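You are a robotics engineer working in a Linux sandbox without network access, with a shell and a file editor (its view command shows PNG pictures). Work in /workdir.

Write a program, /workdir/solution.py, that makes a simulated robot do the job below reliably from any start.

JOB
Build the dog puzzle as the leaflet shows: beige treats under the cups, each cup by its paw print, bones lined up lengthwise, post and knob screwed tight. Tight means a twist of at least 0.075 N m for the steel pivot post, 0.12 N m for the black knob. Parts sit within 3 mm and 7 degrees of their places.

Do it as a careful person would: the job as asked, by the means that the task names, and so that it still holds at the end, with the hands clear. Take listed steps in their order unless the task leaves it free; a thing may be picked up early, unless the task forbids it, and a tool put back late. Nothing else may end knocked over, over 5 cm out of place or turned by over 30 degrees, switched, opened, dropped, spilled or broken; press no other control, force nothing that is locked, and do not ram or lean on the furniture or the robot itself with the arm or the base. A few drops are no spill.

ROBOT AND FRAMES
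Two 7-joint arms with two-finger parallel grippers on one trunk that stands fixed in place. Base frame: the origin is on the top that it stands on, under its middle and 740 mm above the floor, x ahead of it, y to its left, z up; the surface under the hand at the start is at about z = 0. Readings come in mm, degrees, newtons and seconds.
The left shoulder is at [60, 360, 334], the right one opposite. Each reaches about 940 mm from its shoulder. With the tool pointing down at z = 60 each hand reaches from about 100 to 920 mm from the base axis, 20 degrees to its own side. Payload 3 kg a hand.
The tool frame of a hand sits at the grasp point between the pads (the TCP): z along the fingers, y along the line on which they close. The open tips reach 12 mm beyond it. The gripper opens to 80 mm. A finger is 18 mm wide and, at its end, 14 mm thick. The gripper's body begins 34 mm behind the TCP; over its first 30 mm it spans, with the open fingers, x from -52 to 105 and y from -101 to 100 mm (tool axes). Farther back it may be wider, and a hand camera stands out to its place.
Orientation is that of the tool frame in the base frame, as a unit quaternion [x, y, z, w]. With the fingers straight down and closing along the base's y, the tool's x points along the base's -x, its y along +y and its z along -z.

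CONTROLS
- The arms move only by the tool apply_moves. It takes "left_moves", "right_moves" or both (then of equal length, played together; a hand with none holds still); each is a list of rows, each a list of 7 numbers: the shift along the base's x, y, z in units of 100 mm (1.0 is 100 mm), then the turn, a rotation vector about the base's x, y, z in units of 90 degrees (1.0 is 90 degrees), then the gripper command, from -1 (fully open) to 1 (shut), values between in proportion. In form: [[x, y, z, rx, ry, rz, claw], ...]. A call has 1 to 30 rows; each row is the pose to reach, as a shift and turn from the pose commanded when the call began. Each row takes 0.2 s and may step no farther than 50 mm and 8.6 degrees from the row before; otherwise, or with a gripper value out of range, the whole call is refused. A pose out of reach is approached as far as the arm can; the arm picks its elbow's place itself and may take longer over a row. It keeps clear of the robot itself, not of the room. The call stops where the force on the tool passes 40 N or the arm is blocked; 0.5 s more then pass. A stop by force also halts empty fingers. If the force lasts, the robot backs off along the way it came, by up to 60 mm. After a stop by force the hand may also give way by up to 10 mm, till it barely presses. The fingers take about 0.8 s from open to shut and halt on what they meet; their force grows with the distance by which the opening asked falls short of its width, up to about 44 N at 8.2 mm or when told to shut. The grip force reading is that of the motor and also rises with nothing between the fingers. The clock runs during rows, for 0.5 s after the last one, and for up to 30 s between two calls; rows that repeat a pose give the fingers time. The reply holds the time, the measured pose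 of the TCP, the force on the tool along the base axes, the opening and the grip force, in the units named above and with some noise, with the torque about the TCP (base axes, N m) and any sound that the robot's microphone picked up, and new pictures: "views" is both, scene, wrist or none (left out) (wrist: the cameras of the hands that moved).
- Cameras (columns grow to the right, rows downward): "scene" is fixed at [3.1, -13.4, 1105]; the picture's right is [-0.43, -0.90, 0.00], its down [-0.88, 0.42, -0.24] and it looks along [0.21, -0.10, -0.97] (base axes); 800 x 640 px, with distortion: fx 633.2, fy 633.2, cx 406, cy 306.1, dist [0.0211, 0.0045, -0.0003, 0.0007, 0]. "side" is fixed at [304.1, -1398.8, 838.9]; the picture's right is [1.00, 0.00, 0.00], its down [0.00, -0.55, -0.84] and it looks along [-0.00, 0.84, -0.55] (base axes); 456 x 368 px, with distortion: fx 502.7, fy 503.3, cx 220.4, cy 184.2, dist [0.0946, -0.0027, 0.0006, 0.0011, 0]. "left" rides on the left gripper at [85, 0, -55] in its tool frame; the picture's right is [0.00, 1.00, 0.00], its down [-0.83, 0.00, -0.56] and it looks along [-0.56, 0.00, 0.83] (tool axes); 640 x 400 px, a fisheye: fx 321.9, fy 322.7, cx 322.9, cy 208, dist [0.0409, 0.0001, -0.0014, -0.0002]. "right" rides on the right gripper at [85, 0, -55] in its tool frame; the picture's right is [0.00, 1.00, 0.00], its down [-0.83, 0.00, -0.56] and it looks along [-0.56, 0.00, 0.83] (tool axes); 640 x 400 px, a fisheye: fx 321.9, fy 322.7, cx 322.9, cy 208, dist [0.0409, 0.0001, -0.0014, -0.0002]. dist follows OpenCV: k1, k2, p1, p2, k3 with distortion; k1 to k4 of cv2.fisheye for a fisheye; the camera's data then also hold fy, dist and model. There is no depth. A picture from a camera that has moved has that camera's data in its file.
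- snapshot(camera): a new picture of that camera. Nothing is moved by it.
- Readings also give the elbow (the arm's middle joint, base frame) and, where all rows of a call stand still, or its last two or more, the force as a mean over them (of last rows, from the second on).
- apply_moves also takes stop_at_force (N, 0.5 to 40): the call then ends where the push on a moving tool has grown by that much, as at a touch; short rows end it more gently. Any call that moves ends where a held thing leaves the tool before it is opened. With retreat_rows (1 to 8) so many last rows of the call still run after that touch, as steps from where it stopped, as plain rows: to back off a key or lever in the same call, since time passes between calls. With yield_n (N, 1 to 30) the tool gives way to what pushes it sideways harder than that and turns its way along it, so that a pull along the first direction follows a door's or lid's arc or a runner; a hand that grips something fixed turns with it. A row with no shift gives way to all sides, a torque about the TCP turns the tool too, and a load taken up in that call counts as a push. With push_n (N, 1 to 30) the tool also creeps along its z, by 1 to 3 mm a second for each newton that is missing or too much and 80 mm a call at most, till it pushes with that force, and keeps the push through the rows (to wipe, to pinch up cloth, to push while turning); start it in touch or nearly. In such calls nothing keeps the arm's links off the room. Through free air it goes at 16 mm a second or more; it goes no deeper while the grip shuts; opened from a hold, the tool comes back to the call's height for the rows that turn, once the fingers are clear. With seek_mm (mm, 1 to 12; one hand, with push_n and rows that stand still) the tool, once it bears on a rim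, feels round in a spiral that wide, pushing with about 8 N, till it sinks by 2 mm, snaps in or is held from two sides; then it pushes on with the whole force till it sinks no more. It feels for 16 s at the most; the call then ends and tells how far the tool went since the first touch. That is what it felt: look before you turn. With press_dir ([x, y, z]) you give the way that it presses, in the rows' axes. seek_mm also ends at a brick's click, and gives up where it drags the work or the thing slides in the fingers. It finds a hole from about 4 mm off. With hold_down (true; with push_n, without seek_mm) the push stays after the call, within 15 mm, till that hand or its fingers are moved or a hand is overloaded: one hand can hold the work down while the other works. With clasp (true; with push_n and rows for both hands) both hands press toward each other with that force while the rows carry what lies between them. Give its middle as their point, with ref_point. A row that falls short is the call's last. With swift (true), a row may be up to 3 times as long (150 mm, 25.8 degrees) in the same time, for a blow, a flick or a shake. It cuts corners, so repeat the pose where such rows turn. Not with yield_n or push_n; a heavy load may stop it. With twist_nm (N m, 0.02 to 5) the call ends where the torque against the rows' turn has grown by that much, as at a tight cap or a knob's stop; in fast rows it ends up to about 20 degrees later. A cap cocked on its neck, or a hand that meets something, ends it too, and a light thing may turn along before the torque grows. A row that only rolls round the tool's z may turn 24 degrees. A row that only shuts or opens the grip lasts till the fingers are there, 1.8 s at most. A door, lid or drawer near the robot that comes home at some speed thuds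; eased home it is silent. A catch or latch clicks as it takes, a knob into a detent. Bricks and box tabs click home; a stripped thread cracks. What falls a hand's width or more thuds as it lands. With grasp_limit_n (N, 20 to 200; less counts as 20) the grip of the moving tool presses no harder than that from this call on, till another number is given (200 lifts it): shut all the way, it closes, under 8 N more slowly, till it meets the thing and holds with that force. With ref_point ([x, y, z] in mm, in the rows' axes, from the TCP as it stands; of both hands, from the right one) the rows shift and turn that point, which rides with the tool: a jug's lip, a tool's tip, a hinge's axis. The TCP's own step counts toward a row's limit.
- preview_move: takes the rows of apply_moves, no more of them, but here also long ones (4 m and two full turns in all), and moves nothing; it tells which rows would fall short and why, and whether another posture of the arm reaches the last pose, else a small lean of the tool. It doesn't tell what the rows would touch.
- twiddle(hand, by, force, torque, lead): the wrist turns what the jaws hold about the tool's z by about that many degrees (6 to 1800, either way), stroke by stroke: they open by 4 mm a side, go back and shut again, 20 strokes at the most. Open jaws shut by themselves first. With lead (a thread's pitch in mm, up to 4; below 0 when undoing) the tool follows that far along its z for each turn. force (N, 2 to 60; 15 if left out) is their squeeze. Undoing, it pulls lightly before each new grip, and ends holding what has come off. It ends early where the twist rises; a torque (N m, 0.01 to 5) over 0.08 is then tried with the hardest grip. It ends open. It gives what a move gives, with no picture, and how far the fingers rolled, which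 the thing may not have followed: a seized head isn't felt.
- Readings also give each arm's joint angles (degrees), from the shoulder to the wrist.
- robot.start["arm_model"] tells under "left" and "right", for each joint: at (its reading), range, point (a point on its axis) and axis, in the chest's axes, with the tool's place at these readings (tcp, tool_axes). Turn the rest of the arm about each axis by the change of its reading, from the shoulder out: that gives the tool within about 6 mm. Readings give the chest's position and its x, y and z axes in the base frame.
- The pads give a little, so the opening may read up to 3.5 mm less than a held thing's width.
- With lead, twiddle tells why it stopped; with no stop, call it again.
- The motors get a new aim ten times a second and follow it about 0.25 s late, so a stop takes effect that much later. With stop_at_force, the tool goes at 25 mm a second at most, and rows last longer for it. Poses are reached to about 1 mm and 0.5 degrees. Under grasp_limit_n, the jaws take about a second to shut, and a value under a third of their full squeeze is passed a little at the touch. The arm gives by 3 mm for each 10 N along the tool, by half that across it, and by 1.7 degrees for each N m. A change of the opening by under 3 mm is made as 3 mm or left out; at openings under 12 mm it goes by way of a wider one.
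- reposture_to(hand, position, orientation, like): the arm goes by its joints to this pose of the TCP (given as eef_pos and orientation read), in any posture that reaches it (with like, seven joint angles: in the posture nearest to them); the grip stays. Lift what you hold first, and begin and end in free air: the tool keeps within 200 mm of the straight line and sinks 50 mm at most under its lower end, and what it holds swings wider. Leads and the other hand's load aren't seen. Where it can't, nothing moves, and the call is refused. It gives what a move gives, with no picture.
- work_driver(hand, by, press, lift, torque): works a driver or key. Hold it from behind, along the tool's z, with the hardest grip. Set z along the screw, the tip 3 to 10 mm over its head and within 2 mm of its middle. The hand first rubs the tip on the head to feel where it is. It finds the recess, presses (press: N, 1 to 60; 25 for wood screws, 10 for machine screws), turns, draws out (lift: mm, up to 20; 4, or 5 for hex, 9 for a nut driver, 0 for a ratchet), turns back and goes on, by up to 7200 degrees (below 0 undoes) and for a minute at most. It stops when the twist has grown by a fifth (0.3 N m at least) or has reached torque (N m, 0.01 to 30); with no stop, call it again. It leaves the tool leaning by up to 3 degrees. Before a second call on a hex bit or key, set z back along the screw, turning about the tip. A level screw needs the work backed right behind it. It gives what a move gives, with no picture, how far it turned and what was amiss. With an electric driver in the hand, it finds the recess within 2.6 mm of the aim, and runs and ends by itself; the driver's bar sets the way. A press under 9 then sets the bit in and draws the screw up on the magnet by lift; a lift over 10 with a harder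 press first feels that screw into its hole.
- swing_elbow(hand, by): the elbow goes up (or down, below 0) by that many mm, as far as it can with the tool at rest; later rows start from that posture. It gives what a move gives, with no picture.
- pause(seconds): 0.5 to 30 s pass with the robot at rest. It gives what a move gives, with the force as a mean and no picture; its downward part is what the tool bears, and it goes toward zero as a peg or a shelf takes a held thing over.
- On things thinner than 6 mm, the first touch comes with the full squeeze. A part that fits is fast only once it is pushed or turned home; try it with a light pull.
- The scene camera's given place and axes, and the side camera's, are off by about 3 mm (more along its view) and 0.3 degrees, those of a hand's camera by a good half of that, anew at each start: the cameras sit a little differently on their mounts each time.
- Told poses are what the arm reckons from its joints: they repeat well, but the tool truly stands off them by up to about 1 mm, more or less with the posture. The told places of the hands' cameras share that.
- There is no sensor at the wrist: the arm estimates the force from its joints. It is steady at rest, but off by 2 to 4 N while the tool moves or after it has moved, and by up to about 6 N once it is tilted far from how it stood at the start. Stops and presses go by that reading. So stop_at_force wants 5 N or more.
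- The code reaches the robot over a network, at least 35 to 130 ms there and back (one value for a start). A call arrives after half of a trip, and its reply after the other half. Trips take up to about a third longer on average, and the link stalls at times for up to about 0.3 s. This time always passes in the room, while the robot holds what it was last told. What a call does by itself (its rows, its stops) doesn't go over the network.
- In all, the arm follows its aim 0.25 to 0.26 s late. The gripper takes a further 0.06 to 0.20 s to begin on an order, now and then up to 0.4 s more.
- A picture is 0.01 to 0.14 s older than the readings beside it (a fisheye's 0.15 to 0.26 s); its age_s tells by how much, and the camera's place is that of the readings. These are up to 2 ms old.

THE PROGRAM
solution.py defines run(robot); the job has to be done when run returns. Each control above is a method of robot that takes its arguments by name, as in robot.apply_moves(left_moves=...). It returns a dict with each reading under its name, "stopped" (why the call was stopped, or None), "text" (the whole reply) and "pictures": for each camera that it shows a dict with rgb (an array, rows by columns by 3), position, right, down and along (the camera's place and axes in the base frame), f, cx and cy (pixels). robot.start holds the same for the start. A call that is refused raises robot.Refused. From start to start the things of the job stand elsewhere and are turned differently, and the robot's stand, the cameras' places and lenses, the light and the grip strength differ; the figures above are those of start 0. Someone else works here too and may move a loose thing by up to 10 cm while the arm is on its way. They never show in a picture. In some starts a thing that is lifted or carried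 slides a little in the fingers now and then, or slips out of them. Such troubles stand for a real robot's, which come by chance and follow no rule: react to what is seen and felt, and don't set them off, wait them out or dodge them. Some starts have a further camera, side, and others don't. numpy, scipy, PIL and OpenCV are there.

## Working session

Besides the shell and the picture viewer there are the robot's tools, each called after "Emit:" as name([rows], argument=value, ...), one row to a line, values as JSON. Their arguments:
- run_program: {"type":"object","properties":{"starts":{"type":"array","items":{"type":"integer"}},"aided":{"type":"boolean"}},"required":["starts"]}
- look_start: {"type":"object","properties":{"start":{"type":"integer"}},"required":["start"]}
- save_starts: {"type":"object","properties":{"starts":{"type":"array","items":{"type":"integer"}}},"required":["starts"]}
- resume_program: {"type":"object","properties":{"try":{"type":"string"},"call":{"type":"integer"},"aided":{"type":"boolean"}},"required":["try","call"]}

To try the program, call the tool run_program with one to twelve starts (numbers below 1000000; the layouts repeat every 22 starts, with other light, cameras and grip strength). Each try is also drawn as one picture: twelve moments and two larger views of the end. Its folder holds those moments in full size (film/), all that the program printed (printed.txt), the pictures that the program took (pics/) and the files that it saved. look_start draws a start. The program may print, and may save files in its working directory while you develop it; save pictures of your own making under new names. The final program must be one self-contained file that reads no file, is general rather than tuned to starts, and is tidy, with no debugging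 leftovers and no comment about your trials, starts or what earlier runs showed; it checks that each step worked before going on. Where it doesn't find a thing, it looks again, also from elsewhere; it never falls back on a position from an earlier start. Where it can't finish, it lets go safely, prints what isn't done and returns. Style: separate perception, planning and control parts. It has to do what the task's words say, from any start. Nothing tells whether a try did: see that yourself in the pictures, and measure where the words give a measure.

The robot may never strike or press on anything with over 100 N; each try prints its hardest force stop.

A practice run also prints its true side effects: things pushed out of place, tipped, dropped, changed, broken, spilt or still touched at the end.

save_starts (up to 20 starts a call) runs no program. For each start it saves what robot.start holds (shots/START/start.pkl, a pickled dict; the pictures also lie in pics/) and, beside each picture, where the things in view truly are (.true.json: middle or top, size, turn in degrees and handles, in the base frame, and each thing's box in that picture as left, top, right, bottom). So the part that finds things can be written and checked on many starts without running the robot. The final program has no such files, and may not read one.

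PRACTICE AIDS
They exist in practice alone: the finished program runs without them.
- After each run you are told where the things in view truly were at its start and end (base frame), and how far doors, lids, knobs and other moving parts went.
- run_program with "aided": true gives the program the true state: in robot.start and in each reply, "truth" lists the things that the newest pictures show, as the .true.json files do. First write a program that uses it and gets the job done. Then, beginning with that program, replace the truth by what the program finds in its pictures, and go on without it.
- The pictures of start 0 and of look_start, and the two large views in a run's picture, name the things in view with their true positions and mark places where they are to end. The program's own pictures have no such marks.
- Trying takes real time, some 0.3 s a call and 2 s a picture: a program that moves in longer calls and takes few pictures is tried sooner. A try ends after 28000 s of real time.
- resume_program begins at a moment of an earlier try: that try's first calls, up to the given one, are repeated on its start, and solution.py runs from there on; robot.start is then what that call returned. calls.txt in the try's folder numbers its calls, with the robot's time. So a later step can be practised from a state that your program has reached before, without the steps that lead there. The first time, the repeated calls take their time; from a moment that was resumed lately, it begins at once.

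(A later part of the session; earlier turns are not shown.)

Emit:
run_program(starts=[1012,1013,1014,1015,1016,1017,1018,1019,1020,1021,1022,1023])

```text
start 1012: the program ran to its end; ended at 939 s after 375 calls; force stops 0; side effects: none; picture: runs/059_start1012/film.png
truly, at the start (base frame, mm): puzzle board middle [318.0, -225.0, 15.0], turned -89.0 degrees; beige dog treat middle [156.0, -66.0, 8.0], turned 114.0 degrees; red hiding cup middle [368.0, 162.0, 26.0], turned 21.0 degrees; beige dog treat middle [112.0, 7.0, 8.0], turned -60.0 degrees; blue hiding cup middle [220.0, 182.0, 26.0], turned -44.0 degrees; beige dog treat middle [353.0, -1.0, 8.0], turned -104.0 degrees; yellow hiding cup middle [507.0, -106.0, 26.0], turned 54.0 degrees; beige dog treat middle [346.0, 66.0, 8.0], turned -170.0 degrees; green hiding cup middle [637.0, 49.0, 26.0], turned -67.0 degrees; orange treat bone middle [112.0, -528.0, 11.0], turned 80.0 degrees; brown dog treat middle [240.0, -15.0, 8.0], turned 23.0 degrees; brown dog treat middle [261.0, 65.0, 8.0], turned -113.0 degrees; teal treat bone middle [301.0, -509.0, 11.0], turned -54.0 degrees; brown dog treat middle [522.0, -11.0, 8.0], turned -147.0 degrees; brown dog treat middle [572.0, -52.0, 8.0], turned -173.0 degrees; white cover bone middle [414.0, -480.0, 8.0], turned -90.0 degrees
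truly, at the end (base frame, mm): puzzle board middle [317.0, -224.0, 15.0], turned -89.0 degrees; beige dog treat middle [273.0, -104.0, 22.0], turned 131.0 degrees; red hiding cup middle [273.0, -103.0, 49.0], turned 8.0 degrees; beige dog treat middle [278.0, -349.0, 22.0], turned -29.0 degrees; blue hiding cup middle [357.0, -101.0, 49.0], turned -103.0 degrees; beige dog treat middle [357.0, -101.0, 22.0], turned -103.0 degrees; yellow hiding cup middle [278.0, -347.0, 49.0], turned 55.0 degrees; beige dog treat middle [362.0, -346.0, 22.0], turned -109.0 degrees; green hiding cup middle [362.0, -346.0, 49.0], turned -80.0 degrees; orange treat bone middle [317.0, -225.0, 56.0], turned 92.0 degrees; brown dog treat middle [316.0, -175.0, 57.0], turned -95.0 degrees; brown dog treat middle [317.0, -173.0, 78.0], turned 174.0 degrees; teal treat bone middle [317.0, -225.0, 77.0], turned 91.0 degrees; brown dog treat middle [319.0, -275.0, 56.0], turned -85.0 degrees; brown dog treat middle [317.0, -275.0, 77.0], turned 144.0 degrees; white cover bone middle [318.0, -225.0, 94.0], turned 91.0 degrees

start 1013: the program ran to its end; ended at 927 s after 379 calls; force stops 0; side effects: none; picture: runs/059_start1013/film.png
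truly, at the start (base frame, mm): puzzle board middle [279.0, -220.0, 15.0], turned -95.0 degrees; beige dog treat middle [160.0, 55.0, 8.0], turned 12.0 degrees; red hiding cup middle [317.0, 238.0, 26.0], turned -97.0 degrees; beige dog treat middle [166.0, 4.0, 8.0], turned 159.0 degrees; blue hiding cup middle [125.0, 117.0, 26.0], turned -77.0 degrees; beige dog treat middle [264.0, -12.0, 8.0], turned -146.0 degrees; yellow hiding cup middle [479.0, -77.0, 26.0], turned -14.0 degrees; beige dog treat middle [255.0, 98.0, 8.0], turned -68.0 degrees; green hiding cup middle [626.0, 59.0, 26.0], turned 128.0 degrees; orange treat bone middle [150.0, -521.0, 11.0], turned 31.0 degrees; brown dog treat middle [358.0, 42.0, 8.0], turned -84.0 degrees; brown dog treat middle [377.0, 143.0, 8.0], turned 88.0 degrees; teal treat bone middle [338.0, -493.0, 11.0], turned -98.0 degrees; brown dog treat middle [470.0, 5.0, 8.0], turned -148.0 degrees; brown dog treat middle [500.0, 74.0, 8.0], turned 145.0 degrees; white cover bone middle [448.0, -507.0, 8.0], turned -68.0 degrees
truly, at the end (base frame, mm): puzzle board middle [277.0, -219.0, 15.0], turned -96.0 degrees; beige dog treat middle [225.0, -336.0, 22.0], turned 33.0 degrees; red hiding cup middle [248.0, -93.0, 49.0], turned 179.0 degrees; beige dog treat middle [332.0, -102.0, 22.0], turned -168.0 degrees; blue hiding cup middle [331.0, -101.0, 49.0], turned -158.0 degrees; beige dog treat middle [247.0, -93.0, 22.0], turned -151.0 degrees; yellow hiding cup middle [224.0, -336.0, 49.0], turned -78.0 degrees; beige dog treat middle [308.0, -343.0, 22.0], turned 5.0 degrees; green hiding cup middle [308.0, -344.0, 49.0], turned 126.0 degrees; orange treat bone middle [277.0, -218.0, 56.0], turned -95.0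 degrees; brown dog treat middle [281.0, -169.0, 56.0], turned -135.0 degrees; brown dog treat middle [283.0, -167.0, 77.0], turned 81.0 degrees; teal treat bone middle [278.0, -218.0, 77.0], turned 84.0 degrees; brown dog treat middle [273.0, -267.0, 57.0], turned -94.0 degrees; brown dog treat middle [272.0, -268.0, 78.0], turned 110.0 degrees; white cover bone middle [277.0, -219.0, 95.0], turned -95.0 degrees
the part slipped out of the fingers

start 1014: the program ran to its end; ended at 904 s after 355 calls; force stops 0; side effects: none; picture: runs/059_start1014/film.png
truly, at the start (base frame, mm): puzzle board middle [279.0, -247.0, 15.0], turned 91.0 degrees; beige dog treat middle [111.0, -55.0, 8.0], turned -96.0 degrees; red hiding cup middle [360.0, 124.0, 26.0], turned -100.0 degrees; beige dog treat middle [244.0, 24.0, 8.0], turned -138.0 degrees; blue hiding cup middle [168.0, 211.0, 26.0], turned -144.0 degrees; beige dog treat middle [362.0, -37.0, 8.0], turned 51.0 degrees; yellow hiding cup middle [435.0, -133.0, 26.0], turned -155.0 degrees; beige dog treat middle [240.0, 87.0, 8.0], turned 164.0 degrees; green hiding cup middle [510.0, 154.0, 26.0], turned -95.0 degrees; orange treat bone middle [193.0, -550.0, 11.0], turned 144.0 degrees; brown dog treat middle [472.0, -49.0, 8.0], turned -97.0 degrees; brown dog treat middle [389.0, 56.0, 8.0], turned 118.0 degrees; teal treat bone middle [341.0, -534.0, 11.0], turned 91.0 degrees; brown dog treat middle [414.0, -24.0, 8.0], turned 94.0 degrees; brown dog treat middle [563.0, -15.0, 8.0], turned 42.0 degrees; white cover bone middle [429.0, -485.0, 8.0], turned -91.0 degrees
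truly, at the end (base frame, mm): puzzle board middle [279.0, -247.0, 15.0], turned 91.0 degrees; beige dog treat middle [238.0, -369.0, 22.0], turned -110.0 degrees; red hiding cup middle [323.0, -369.0, 49.0], turned 156.0 degrees; beige dog treat middle [320.0, -124.0, 22.0], turned -167.0 degrees; blue hiding cup middle [238.0, -370.0, 49.0], turned -38.0 degrees; beige dog treat middle [322.0, -369.0, 22.0], turned 6.0 degrees; yellow hiding cup middle [320.0, -125.0, 49.0], turned -169.0 degrees; beige dog treat middle [235.0, -126.0, 22.0], turned 121.0 degrees; green hiding cup middle [236.0, -126.0, 49.0], turned -110.0 degrees; orange treat bone middle [278.0, -247.0, 56.0], turned -89.0 degrees; brown dog treat middle [278.0, -196.0, 57.0], turned -156.0 degrees; brown dog treat middle [281.0, -300.0, 77.0], turned 45.0 degrees; teal treat bone middle [279.0, -247.0, 76.0], turned -89.0 degrees; brown dog treat middle [278.0, -297.0, 56.0], turned 34.0 degrees; brown dog treat middle [278.0, -196.0, 78.0], turned -2.0 degrees; white cover bone middle [279.0, -247.0, 94.0], turned 91.0 degrees

start 1015: the program ran to its end; ended at 885 s after 362 calls; force stops 0; side effects: none; picture: runs/059_start1015/film.png
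truly, at the start (base frame, mm): puzzle board middle [300.0, -184.0, 15.0], turned -86.0 degrees; beige dog treat middle [152.0, -88.0, 8.0], turned -67.0 degrees; red hiding cup middle [340.0, 177.0, 26.0], turned -107.0 degrees; beige dog treat middle [244.0, 110.0, 8.0], turned -151.0 degrees; blue hiding cup middle [152.0, 61.0, 26.0], turned 170.0 degrees; beige dog treat middle [247.0, 17.0, 8.0], turned -94.0 degrees; yellow hiding cup middle [497.0, -90.0, 26.0], turned -1.0 degrees; beige dog treat middle [402.0, 63.0, 8.0], turned -94.0 degrees; green hiding cup middle [374.0, 283.0, 26.0], turned 7.0 degrees; orange treat bone middle [217.0, -517.0, 11.0], turned 116.0 degrees; brown dog treat middle [426.0, 18.0, 8.0], turned -92.0 degrees; brown dog treat middle [454.0, 93.0, 8.0], turned 54.0 degrees; teal treat bone middle [337.0, -463.0, 11.0], turned -100.0 degrees; brown dog treat middle [594.0, -65.0, 8.0], turned 139.0 degrees; brown dog treat middle [554.0, 4.0, 8.0], turned -53.0 degrees; white cover bone middle [432.0, -505.0, 8.0], turned -87.0 degrees
truly, at the end (base frame, mm): puzzle board middle [297.0, -182.0, 15.0], turned -87.0 degrees; beige dog treat middle [261.0, -307.0, 22.0], turned -65.0 degrees; red hiding cup middle [248.0, -63.0, 49.0], turned -179.0 degrees; beige dog treat middle [346.0, -301.0, 22.0], turned -102.0 degrees; blue hiding cup middle [332.0, -59.0, 49.0], turned 157.0 degrees; beige dog treat middle [247.0, -64.0, 22.0], turned -91.0 degrees; yellow hiding cup middle [262.0, -307.0, 49.0], turned -44.0 degrees; beige dog treat middle [331.0, -58.0, 22.0], turned -121.0 degrees; green hiding cup middle [346.0, -301.0, 49.0], turned -139.0 degrees; orange treat bone middle [297.0, -182.0, 55.0], turned -86.0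 degrees; brown dog treat middle [294.0, -132.0, 57.0], turned -149.0 degrees; brown dog treat middle [293.0, -132.0, 78.0], turned -1.0 degrees; teal treat bone middle [296.0, -183.0, 76.0], turned 94.0 degrees; brown dog treat middle [301.0, -232.0, 56.0], turned -173.0 degrees; brown dog treat middle [300.0, -232.0, 77.0], turned -109.0 degrees; white cover bone middle [297.0, -183.0, 94.0], turned 94.0 degrees
the collar isn't between the fingers

start 1016: the program ran to its end; ended at 1030 s after 409 calls; force stops 0; side effects: none; picture: runs/059_start1016/film.png
truly, at the start (base frame, mm): puzzle board middle [257.0, 181.0, 15.0], turned 89.0 degrees; beige dog treat middle [188.0, 377.0, 8.0], turned 138.0 degrees; red hiding cup middle [318.0, 570.0, 26.0], turned -77.0 degrees; beige dog treat middle [149.0, 477.0, 8.0], turned -141.0 degrees; blue hiding cup middle [132.0, 587.0, 26.0], turned 16.0 degrees; beige dog treat middle [241.0, 419.0, 8.0], turned -47.0 degrees; yellow hiding cup middle [425.0, 359.0, 26.0], turned -111.0 degrees; beige dog treat middle [283.0, 481.0, 8.0], turned -108.0 degrees; green hiding cup middle [532.0, 568.0, 26.0], turned 165.0 degrees; orange treat bone middle [210.0, -105.0, 11.0], turned 80.0 degrees; brown dog treat middle [357.0, 391.0, 8.0], turned -80.0 degrees; brown dog treat middle [356.0, 439.0, 8.0], turned 144.0 degrees; teal treat bone middle [305.0, -137.0, 11.0], turned -98.0 degrees; brown dog treat middle [516.0, 343.0, 8.0], turned 75.0 degrees; brown dog treat middle [452.0, 542.0, 8.0], turned -93.0 degrees; white cover bone middle [434.0, -200.0, 8.0], turned -31.0 degrees
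truly, at the end (base frame, mm): puzzle board middle [257.0, 180.0, 15.0], turned 89.0 degrees; beige dog treat middle [217.0, 303.0, 22.0], turned 64.0 degrees; red hiding cup middle [298.0, 58.0, 49.0], turned 103.0 degrees; beige dog treat middle [300.0, 302.0, 22.0], turned -132.0 degrees; blue hiding cup middle [212.0, 59.0, 49.0], turned -90.0 degrees; beige dog treat middle [213.0, 59.0, 22.0], turned 27.0 degrees; yellow hiding cup middle [299.0, 301.0, 49.0], turned -97.0 degrees; beige dog treat middle [297.0, 58.0, 22.0], turned -123.0 degrees; green hiding cup middle [216.0, 303.0, 49.0], turned -166.0 degrees; orange treat bone middle [256.0, 181.0, 56.0], turned 89.0 degrees; brown dog treat middle [255.0, 130.0, 57.0], turned -51.0 degrees; brown dog treat middle [256.0, 231.0, 56.0], turned -37.0 degrees; teal treat bone middle [256.0, 180.0, 77.0], turned -90.0 degrees; brown dog treat middle [255.0, 130.0, 78.0], turned 135.0 degrees; brown dog treat middle [256.0, 231.0, 77.0], turned -168.0 degrees; white cover bone middle [257.0, 180.0, 95.0], turned 90.0 degrees
the yellow cup isn't between the fingers

start 1017: the program ran to its end; ended at 895 s after 368 calls; force stops 0; side effects: none; picture: runs/059_start1017/film.png
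truly, at the start (base frame, mm): puzzle board middle [260.0, -185.0, 15.0], turned -84.0 degrees; beige dog treat middle [117.0, -32.0, 8.0], turned -7.0 degrees; red hiding cup middle [320.0, 203.0, 26.0], turned -80.0 degrees; beige dog treat middle [256.0, 107.0, 8.0], turned -122.0 degrees; blue hiding cup middle [124.0, 177.0, 26.0], turned -170.0 degrees; beige dog treat middle [247.0, 36.0, 8.0], turned -60.0 degrees; yellow hiding cup middle [436.0, -138.0, 26.0], turned 71.0 degrees; beige dog treat middle [320.0, 67.0, 8.0], turned -111.0 degrees; green hiding cup middle [478.0, 161.0, 26.0], turned -162.0 degrees; orange treat bone middle [208.0, -457.0, 11.0], turned -39.0 degrees; brown dog treat middle [355.0, 15.0, 8.0], turned -90.0 degrees; brown dog treat middle [310.0, 122.0, 8.0], turned -110.0 degrees; teal treat bone middle [335.0, -447.0, 11.0], turned -95.0 degrees; brown dog treat middle [527.0, -35.0, 8.0], turned 14.0 degrees; brown dog treat middle [481.0, 68.0, 8.0], turned -64.0 degrees; white cover bone middle [405.0, -633.0, 8.0], turned -33.0 degrees
truly, at the end (base frame, mm): puzzle board middle [260.0, -184.0, 15.0], turned -84.0 degrees; beige dog treat middle [205.0, -67.0, 22.0], turned 15.0 degrees; red hiding cup middle [205.0, -67.0, 49.0], turned -74.0 degrees; beige dog treat middle [315.0, -299.0, 22.0], turned -86.0 degrees; blue hiding cup middle [288.0, -58.0, 49.0], turned -149.0 degrees; beige dog treat middle [288.0, -57.0, 22.0], turned -83.0 degrees; yellow hiding cup middle [232.0, -310.0, 49.0], turned 17.0 degrees; beige dog treat middle [231.0, -310.0, 22.0], turned 151.0 degrees; green hiding cup middle [316.0, -300.0, 49.0], turned 99.0 degrees; orange treat bone middle [260.0, -184.0, 56.0], turned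 97.0 degrees; brown dog treat middle [255.0, -134.0, 57.0], turned -143.0 degrees; brown dog treat middle [253.0, -132.0, 78.0], turned -163.0 degrees; teal treat bone middle [259.0, -183.0, 77.0], turned 97.0 degrees; brown dog treat middle [266.0, -234.0, 56.0], turned 52.0 degrees; brown dog treat middle [265.0, -235.0, 77.0], turned -72.0 degrees; white cover bone middle [259.0, -184.0, 95.0], turned 96.0 degrees
the part slipped out of the fingers

start 1018: the program ran to its end; ended at 916 s after 367 calls; force stops 0; side effects: none; picture: runs/059_start1018/film.png
truly, at the start (base frame, mm): puzzle board middle [285.0, -228.0, 15.0], turned -80.0 degrees; beige dog treat middle [180.0, 18.0, 8.0], turned -89.0 degrees; red hiding cup middle [328.0, 164.0, 26.0], turned -161.0 degrees; beige dog treat middle [372.0, -23.0, 8.0], turned 85.0 degrees; blue hiding cup middle [184.0, 182.0, 26.0], turned -113.0 degrees; beige dog treat middle [383.0, 45.0, 8.0], turned -89.0 degrees; yellow hiding cup middle [442.0, -249.0, 26.0], turned -15.0 degrees; beige dog treat middle [256.0, 15.0, 8.0], turned -114.0 degrees; green hiding cup middle [413.0, 233.0, 26.0], turned 114.0 degrees; orange treat bone middle [111.0, -509.0, 11.0], turned -126.0 degrees; brown dog treat middle [436.0, -24.0, 8.0], turned -36.0 degrees; brown dog treat middle [342.0, 100.0, 8.0], turned -99.0 degrees; teal treat bone middle [286.0, -523.0, 11.0], turned -99.0 degrees; brown dog treat middle [487.0, -176.0, 8.0], turned 107.0 degrees; brown dog treat middle [477.0, 27.0, 8.0], turned 28.0 degrees; white cover bone middle [452.0, -482.0, 8.0], turned 24.0 degrees
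truly, at the end (base frame, mm): puzzle board middle [285.0, -227.0, 15.0], turned -80.0 degrees; red hiding cup middle [222.0, -114.0, 49.0], turned -167.0 degrees; beige dog treat middle [306.0, -100.0, 22.0], turned 64.0 degrees; blue hiding cup middle [305.0, -100.0, 49.0], turned -103.0 degrees; beige dog treat middle [346.0, -340.0, 22.0], turned 176.0 degrees; yellow hiding cup middle [263.0, -355.0, 49.0], turned -50.0 degrees; beige dog treat middle [223.0, -115.0, 22.0], turned -135.0 degrees; green hiding cup middle [346.0, -340.0, 49.0], turned 4.0 degrees; orange treat bone middle [285.0, -227.0, 56.0], turned 100.0 degrees; brown dog treat middle [294.0, -277.0, 57.0], turned 35.0 degrees; brown dog treat middle [276.0, -177.0, 77.0], turned -149.0 degrees; teal treat bone middle [285.0, -227.0, 77.0], turned 99.0 degrees; brown dog treat middle [276.0, -178.0, 56.0], turned 56.0 degrees; brown dog treat middle [292.0, -277.0, 78.0], turned -21.0 degrees; white cover bone middle [285.0, -227.0, 95.0], turned 100.0 degrees; grey spacer middle [285.0, -228.0, 38.0], turned -25.0 degrees

start 1019: the program ran to its end; ended at 907 s after 366 calls; force stops 0; side effects: none; picture: runs/059_start1019/film.png
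truly, at the start (base frame, mm): puzzle board middle [286.0, -121.0, 15.0], turned -83.0 degrees; beige dog treat middle [206.0, 158.0, 8.0], turned 178.0 degrees; red hiding cup middle [319.0, 326.0, 26.0], turned -21.0 degrees; beige dog treat middle [250.0, 235.0, 8.0], turned -174.0 degrees; blue hiding cup middle [148.0, 216.0, 26.0], turned 173.0 degrees; beige dog treat middle [291.0, 84.0, 8.0], turned -115.0 degrees; yellow hiding cup middle [440.0, -27.0, 26.0], turned -77.0 degrees; beige dog treat middle [431.0, 74.0, 8.0], turned -73.0 degrees; green hiding cup middle [528.0, 230.0, 26.0], turned -138.0 degrees; orange treat bone middle [181.0, -475.0, 11.0], turned 162.0 degrees; brown dog treat middle [241.0, 111.0, 8.0], turned -89.0 degrees; brown dog treat middle [344.0, 96.0, 8.0], turned -101.0 degrees; teal treat bone middle [340.0, -443.0, 11.0], turned -100.0 degrees; brown dog treat middle [496.0, 132.0, 8.0], turned 174.0 degrees; brown dog treat middle [300.0, 205.0, 8.0], turned -55.0 degrees; white cover bone middle [435.0, -436.0, 8.0], turned 85.0 degrees
truly, at the end (base frame, mm): puzzle board middle [285.0, -119.0, 15.0], turned -83.0 degrees; red hiding cup middle [229.0, -4.0, 49.0], turned -89.0 degrees; blue hiding cup middle [312.0, 8.0, 49.0], turned -180.0 degrees; yellow hiding cup middle [259.0, -246.0, 49.0], turned -85.0 degrees; beige dog treat middle [312.0, 7.0, 22.0], turned -52.0 degrees; green hiding cup middle [342.0, -236.0, 49.0], turned -141.0 degrees; orange treat bone middle [285.0, -119.0, 56.0], turned -83.0 degrees; brown dog treat middle [291.0, -170.0, 56.0], turned -159.0 degrees; brown dog treat middle [279.0, -70.0, 57.0], turned 161.0 degrees; teal treat bone middle [285.0, -119.0, 77.0], turned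 97.0 degrees; brown dog treat middle [292.0, -169.0, 77.0], turned 165.0 degrees; brown dog treat middle [279.0, -70.0, 78.0], turned -109.0 degrees; white cover bone middle [286.0, -119.0, 95.0], turned 97.0 degrees; grey spacer middle [285.0, -119.0, 38.0], turned 142.0 degrees; brass collar middle [285.0, -120.0, 110.0], turned -136.0 degrees; steel pivot post middle [285.0, -119.0, 73.0], turned -127.0 degrees

start 1020: the program ran to its end; ended at 956 s after 395 calls; force stops 0; side effects: none; picture: runs/059_start1020/film.png
truly, at the start (base frame, mm): puzzle board middle [261.0, -222.0, 15.0], turned -87.0 degrees; beige dog treat middle [155.0, -20.0, 8.0], turned -15.0 degrees; red hiding cup middle [296.0, 145.0, 26.0], turned -104.0 degrees; beige dog treat middle [69.0, 73.0, 8.0], turned 148.0 degrees; blue hiding cup middle [81.0, 172.0, 26.0], turned -95.0 degrees; beige dog treat middle [283.0, 5.0, 8.0], turned 163.0 degrees; yellow hiding cup middle [427.0, -130.0, 26.0], turned 96.0 degrees; beige dog treat middle [322.0, 75.0, 8.0], turned -73.0 degrees; green hiding cup middle [603.0, 137.0, 26.0], turned -62.0 degrees; orange treat bone middle [191.0, -523.0, 11.0], turned -68.0 degrees; brown dog treat middle [338.0, 13.0, 8.0], turned -105.0 degrees; brown dog treat middle [361.0, 169.0, 8.0], turned 0.0 degrees; teal treat bone middle [315.0, -519.0, 11.0], turned -101.0 degrees; brown dog treat middle [584.0, -35.0, 8.0], turned 115.0 degrees; brown dog treat middle [458.0, 82.0, 8.0], turned -114.0 degrees; white cover bone middle [473.0, -504.0, 8.0], turned -67.0 degrees
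truly, at the end (base frame, mm): puzzle board middle [261.0, -221.0, 15.0], turned -87.0 degrees; beige dog treat middle [211.0, -102.0, 22.0], turned -26.0 degrees; red hiding cup middle [212.0, -101.0, 49.0], turned -55.0 degrees; blue hiding cup middle [297.0, -97.0, 49.0], turned -77.0 degrees; beige dog treat middle [296.0, -97.0, 22.0], turned 151.0 degrees; yellow hiding cup middle [226.0, -345.0, 49.0], turned -20.0 degrees; beige dog treat middle [226.0, -345.0, 22.0], turned 141.0 degrees; green hiding cup middle [310.0, -341.0, 49.0], turned -149.0 degrees; orange treat bone middle [260.0, -220.0, 56.0], turned 93.0 degrees; brown dog treat middle [258.0, -171.0, 56.0], turned -178.0 degrees; brown dog treat middle [264.0, -271.0, 78.0], turned -101.0 degrees; teal treat bone middle [261.0, -221.0, 77.0], turned 93.0 degrees; brown dog treat middle [263.0, -270.0, 57.0], turned 163.0 degrees; brown dog treat middle [258.0, -170.0, 77.0], turned -170.0 degrees; white cover bone middle [260.0, -221.0, 95.0], turned -87.0 degrees; grey spacer middle [261.0, -221.0, 38.0], turned -28.0 degrees
no arm can take the knob where it lies

start 1021: the program ran to its end; ended at 990 s after 390 calls; force stops 0; side effects: none; picture: runs/059_start1021/film.png
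truly, at the start (base frame, mm): puzzle board middle [284.0, 186.0, 15.0], turned 96.0 degrees; beige dog treat middle [165.0, 387.0, 8.0], turned -107.0 degrees; red hiding cup middle [351.0, 669.0, 26.0], turned 18.0 degrees; beige dog treat middle [314.0, 522.0, 8.0], turned 87.0 degrees; blue hiding cup middle [212.0, 555.0, 26.0], turned -111.0 degrees; beige dog treat middle [272.0, 395.0, 8.0], turned 32.0 degrees; yellow hiding cup middle [463.0, 345.0, 26.0], turned 100.0 degrees; beige dog treat middle [239.0, 448.0, 8.0], turned -70.0 degrees; green hiding cup middle [596.0, 528.0, 26.0], turned -156.0 degrees; orange treat bone middle [122.0, -106.0, 11.0], turned -98.0 degrees; brown dog treat middle [381.0, 392.0, 8.0], turned -105.0 degrees; brown dog treat middle [438.0, 451.0, 8.0], turned 166.0 degrees; teal treat bone middle [322.0, -114.0, 11.0], turned -111.0 degrees; brown dog treat middle [502.0, 463.0, 8.0], turned -94.0 degrees; brown dog treat middle [324.0, 441.0, 8.0], turned 28.0 degrees; white cover bone middle [431.0, -178.0, 8.0], turned -79.0 degrees
truly, at the end (base frame, mm): puzzle board middle [284.0, 186.0, 15.0], turned 96.0 degrees; beige dog treat middle [230.0, 304.0, 22.0], turned -85.0 degrees; red hiding cup middle [338.0, 69.0, 49.0], turned -51.0 degrees; beige dog treat middle [337.0, 69.0, 22.0], turned -102.0 degrees; blue hiding cup middle [254.0, 60.0, 49.0], turned -119.0 degrees; beige dog treat middle [254.0, 61.0, 22.0], turned 38.0 degrees; yellow hiding cup middle [313.0, 312.0, 49.0], turned -165.0 degrees; beige dog treat middle [313.0, 312.0, 22.0], turned -50.0 degrees; green hiding cup middle [229.0, 303.0, 49.0], turned -120.0 degrees; orange treat bone middle [283.0, 186.0, 56.0], turned -84.0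 degrees; brown dog treat middle [289.0, 135.0, 57.0], turned -84.0 degrees; brown dog treat middle [288.0, 136.0, 78.0], turned 111.0 degrees; teal treat bone middle [283.0, 186.0, 77.0], turned -85.0 degrees; brown dog treat middle [278.0, 236.0, 77.0], turned -41.0 degrees; brown dog treat middle [278.0, 237.0, 56.0], turned -116.0 degrees; white cover bone middle [284.0, 186.0, 95.0], turned -84.0 degrees
the part slipped out of the fingers

start 1022: the program ran to its end; ended at 854 s after 333 calls; force stops 0; side effects: none; picture: runs/059_start1022/film.png
truly, at the start (base frame, mm): puzzle board middle [305.0, -10.0, 15.0], turned -90.0 degrees; beige dog treat middle [201.0, 206.0, 8.0], turned -42.0 degrees; red hiding cup middle [332.0, 444.0, 26.0], turned -37.0 degrees; beige dog treat middle [215.0, 321.0, 8.0], turned 99.0 degrees; blue hiding cup middle [88.0, 210.0, 26.0], turned 8.0 degrees; beige dog treat middle [325.0, 244.0, 8.0], turned -16.0 degrees; yellow hiding cup middle [587.0, 142.0, 26.0], turned -73.0 degrees; beige dog treat middle [302.0, 361.0, 8.0], turned -121.0 degrees; green hiding cup middle [402.0, 318.0, 26.0], turned -161.0 degrees; orange treat bone middle [192.0, -226.0, 11.0], turned -175.0 degrees; brown dog treat middle [403.0, 208.0, 8.0], turned 80.0 degrees; brown dog treat middle [330.0, 292.0, 8.0], turned 160.0 degrees; teal treat bone middle [282.0, -347.0, 11.0], turned 166.0 degrees; brown dog treat middle [501.0, 189.0, 8.0], turned 121.0 degrees; brown dog treat middle [576.0, 217.0, 8.0], turned 162.0 degrees; white cover bone middle [440.0, -313.0, 8.0], turned -106.0 degrees
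truly, at the end (base frame, mm): puzzle board middle [304.0, -9.0, 15.0], turned -90.0 degrees; beige dog treat middle [262.0, -131.0, 22.0], turned -11.0 degrees; red hiding cup middle [263.0, 113.0, 49.0], turned -7.0 degrees; beige dog treat middle [347.0, -130.0, 22.0], turned 88.0 degrees; blue hiding cup middle [347.0, 113.0, 49.0], turned -21.0 degrees; beige dog treat middle [262.0, 113.0, 22.0], turned -17.0 degrees; yellow hiding cup middle [263.0, -131.0, 49.0], turned -73.0 degrees; beige dog treat middle [346.0, 114.0, 22.0], turned -103.0 degrees; green hiding cup middle [346.0, -130.0, 49.0], turned -176.0 degrees; orange treat bone middle [305.0, -8.0, 56.0], turned -90.0 degrees; brown dog treat middle [305.0, 43.0, 56.0], turned 95.0 degrees; brown dog treat middle [304.0, 43.0, 77.0], turned 104.0 degrees; teal treat bone middle [304.0, -8.0, 77.0], turned -90.0 degrees; brown dog treat middle [306.0, -57.0, 57.0], turned -163.0 degrees; brown dog treat middle [306.0, -59.0, 78.0], turned 89.0 degrees; white cover bone middle [305.0, -9.0, 94.0], turned -90.0 degrees

start 1023: the program ran to its end; ended at 1124 s after 356 calls; force stops 0; side effects: none; picture: runs/059_start1023/film.png
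truly, at the start (base frame, mm): puzzle board middle [298.0, -208.0, 15.0], turned -91.0 degrees; beige dog treat middle [131.0, -45.0, 8.0], turned 70.0 degrees; red hiding cup middle [331.0, 187.0, 26.0], turned 28.0 degrees; beige dog treat middle [43.0, 71.0, 8.0], turned 13.0 degrees; blue hiding cup middle [222.0, 123.0, 26.0], turned 39.0 degrees; beige dog treat middle [169.0, 9.0, 8.0], turned -104.0 degrees; yellow hiding cup middle [438.0, -132.0, 26.0], turned -46.0 degrees; beige dog treat middle [222.0, 7.0, 8.0], turned -148.0 degrees; green hiding cup middle [519.0, 124.0, 26.0], turned -27.0 degrees; orange treat bone middle [189.0, -471.0, 11.0], turned 33.0 degrees; brown dog treat middle [432.0, -61.0, 8.0], turned -31.0 degrees; brown dog treat middle [475.0, 38.0, 8.0], turned 127.0 degrees; teal treat bone middle [314.0, -533.0, 11.0], turned -95.0 degrees; brown dog treat middle [327.0, 52.0, 8.0], turned -77.0 degrees; brown dog treat middle [366.0, 108.0, 8.0], turned -92.0 degrees; white cover bone middle [441.0, -531.0, 8.0], turned -77.0 degrees
truly, at the end (base frame, mm): puzzle board middle [298.0, -207.0, 15.0], turned -91.0 degrees; beige dog treat middle [254.0, -328.0, 22.0], turned 24.0 degrees; red hiding cup middle [257.0, -84.0, 49.0], turned 57.0 degrees; beige dog treat middle [338.0, -330.0, 22.0], turned -4.0 degrees; blue hiding cup middle [342.0, -85.0, 49.0], turned 23.0 degrees; beige dog treat middle [341.0, -86.0, 22.0], turned -71.0 degrees; yellow hiding cup middle [255.0, -329.0, 49.0], turned -92.0 degrees; beige dog treat middle [258.0, -84.0, 22.0], turned -134.0 degrees; green hiding cup middle [338.0, -330.0, 49.0], turned -13.0 degrees; orange treat bone middle [133.0, -456.0, 11.0], turned 33.0 degrees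; brown dog treat middle [432.0, -61.0, 8.0], turned -31.0 degrees; brown dog treat middle [475.0, 38.0, 8.0], turned 127.0 degrees; teal treat bone middle [314.0, -533.0, 11.0], turned -95.0 degrees; brown dog treat middle [327.0, 52.0, 8.0], turned -77.0 degrees; brown dog treat middle [366.0, 108.0, 8.0], turned -92.0 degrees; white cover bone middle [441.0, -531.0, 8.0], turned -77.0 degrees
no arm can take the orange bone where it lies
the left arm has no clear way
no arm can take the orange bone where it lies
the left arm has no clear way
no arm can take the orange bone where it lies
no arm can take the orange bone where it lies
no arm can take the orange bone where it lies
no arm can take the orange bone where it lies
Not done: orange bone, brown treat, brown treat, teal bone, brown treat, brown treat, white bone, collar, knob
```

```bash
cd /workdir && grep -n "STEP 10" -A 80 runs/059_start1023/log.txt | cut -c1-260 | head -120
```

```text
109:#193 t445 STEP 10 orange bone
110-#193 t445 plan orange bone [187.8 -470.2 0.0] left 29.38 32.66 Grip(width=55.0, pitch=-31, offset=57.0, side=0.0, skew=0.0, tip=0.0) [54.9 73.0 36.1 50.5 -4.4 55.4 100.5] -0.00 [495.0 117.6 0.0]
111-#196 t454 seen [132.7 -455.3 0.0] 0.74 57.02 False
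112-#196 t454 PRINT no arm can take the orange bone where it lies
113-#199 t460 search [235.8 -439.4] False
114-#199 t460 search [145.0 -500.7] False
115-#199 t460 PRINT the left arm has no clear way
116-#199 t460 PRINT no arm can take the orange bone where it lies
117-#202 t466 search [235.8 -439.4] False
118-#202 t466 search [220.0 -457.4] False
119-#202 t466 PRINT the left arm has no clear way
120-#202 t466 PRINT no arm can take the orange bone where it lies
121-#205 t473 search [235.8 -439.4] False
122-#205 t473 search [145.0 -414.1] False
123-#207 t484 search [375.0 -414.1] False
124-#213 t501 search [145.0 -664.1] False
125-#215 t512 search [375.0 -664.1] False
126-#219 t524 search [145.0 -164.1] False
127-#221 t530 search [375.0 -164.1] False
128-#224 t539 search [575.0 -414.1] False
129-#226 t544 search [575.0 -664.1] False
130-#230 t556 search [575.0 -164.1] False
131-#232 t570 search [145.0 85.9] False
132-#234 t575 search [375.0 85.9] False
133-#236 t582 search [575.0 85.9] False
134-#236 t582 search [145.0 335.9] False
135-#238 t594 search [375.0 335.9] False
136-#242 t614 search [575.0 335.9] False
137-#242 t614 PRINT no arm can take the orange bone where it lies
138-#247 t650 search [574.5 335.3] False
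139-#249 t670 search [575.0 249.3] False
140-#251 t687 search [375.0 249.3] False
141-#253 t698 search [575.0 -0.7] False
142-#255 t711 search [375.0 -0.7] False
143-#259 t722 search [145.0 249.3] False
144-#261 t734 search [145.0 -0.7] False
145-#263 t743 search [575.0 -250.7] False
146-#265 t753 search [375.0 -250.7] False
147-#269 t765 search [145.0 -250.7] False
148-#273 t777 search [575.0 -500.7] False
149-#275 t784 search [375.0 -500.7] False
150-#275 t784 search [145.0 -500.7] False
151-#277 t791 search [575.0 -750.7] False
152-#279 t802 search [375.0 -750.7] False
153-#281 t812 search [145.0 -750.7] False
154-#281 t812 PRINT no arm can take the orange bone where it lies
155-#286 t828 search [145.4 -750.4] False
156-#288 t836 search [220.0 -707.4] False
157-#288 t836 search [220.0 -457.4] False
158-#290 t845 search [450.0 -707.4] False
159-#292 t853 search [450.0 -457.4] False
160-#295 t864 search [650.0 -707.4] False
161-#300 t880 search [220.0 -207.4] False
162-#300 t880 search [650.0 -457.4] False
163-#302 t890 search [450.0 -207.4] False
164-#304 t899 search [650.0 -207.4] False
165-#306 t908 search [220.0 42.6] False
166-#308 t915 search [450.0 42.6] False
167-#310 t922 search [650.0 42.6] False
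168-#314 t937 search [220.0 292.6] False
169-#316 t947 search [450.0 292.6] False
170-#320 t966 search [650.0 292.6] False
171-#320 t966 PRINT no arm can take the orange bone where it lies
172-#325 t992 search [650.4 292.5] False
173-#327 t1008 search [575.0 335.9] False
174-#329 t1021 search [575.0 85.9] False
175-#331 t1029 search [375.0 335.9] False
176-#333 t1040 search [375.0 85.9] False
177-#335 t1046 search [575.0 -164.1] False
178-#335 t1046 search [145.0 335.9] False
179-#337 t1055 search [375.0 -164.1] False
180-#339 t1061 search [145.0 85.9] False
181-#341 t1068 search [145.0 -164.1] False
182-#345 t1079 search [575.0 -414.1] False
183-#347 t1086 search [375.0 -414.1] False
184-#347 t1086 search [145.0 -414.1] False
185-#349 t1094 search [575.0 -664.1] False
186-#351 t1101 search [375.0 -664.1] False
187-#353 t1108 search [145.0 -664.1] False
188-#353 t1108 PRINT Not done: orange bone, brown treat, brown treat, teal bone, brown treat, brown treat, white bone, collar, knob
189-#356 t1124 END real 1483.62 cpu 442.99
```

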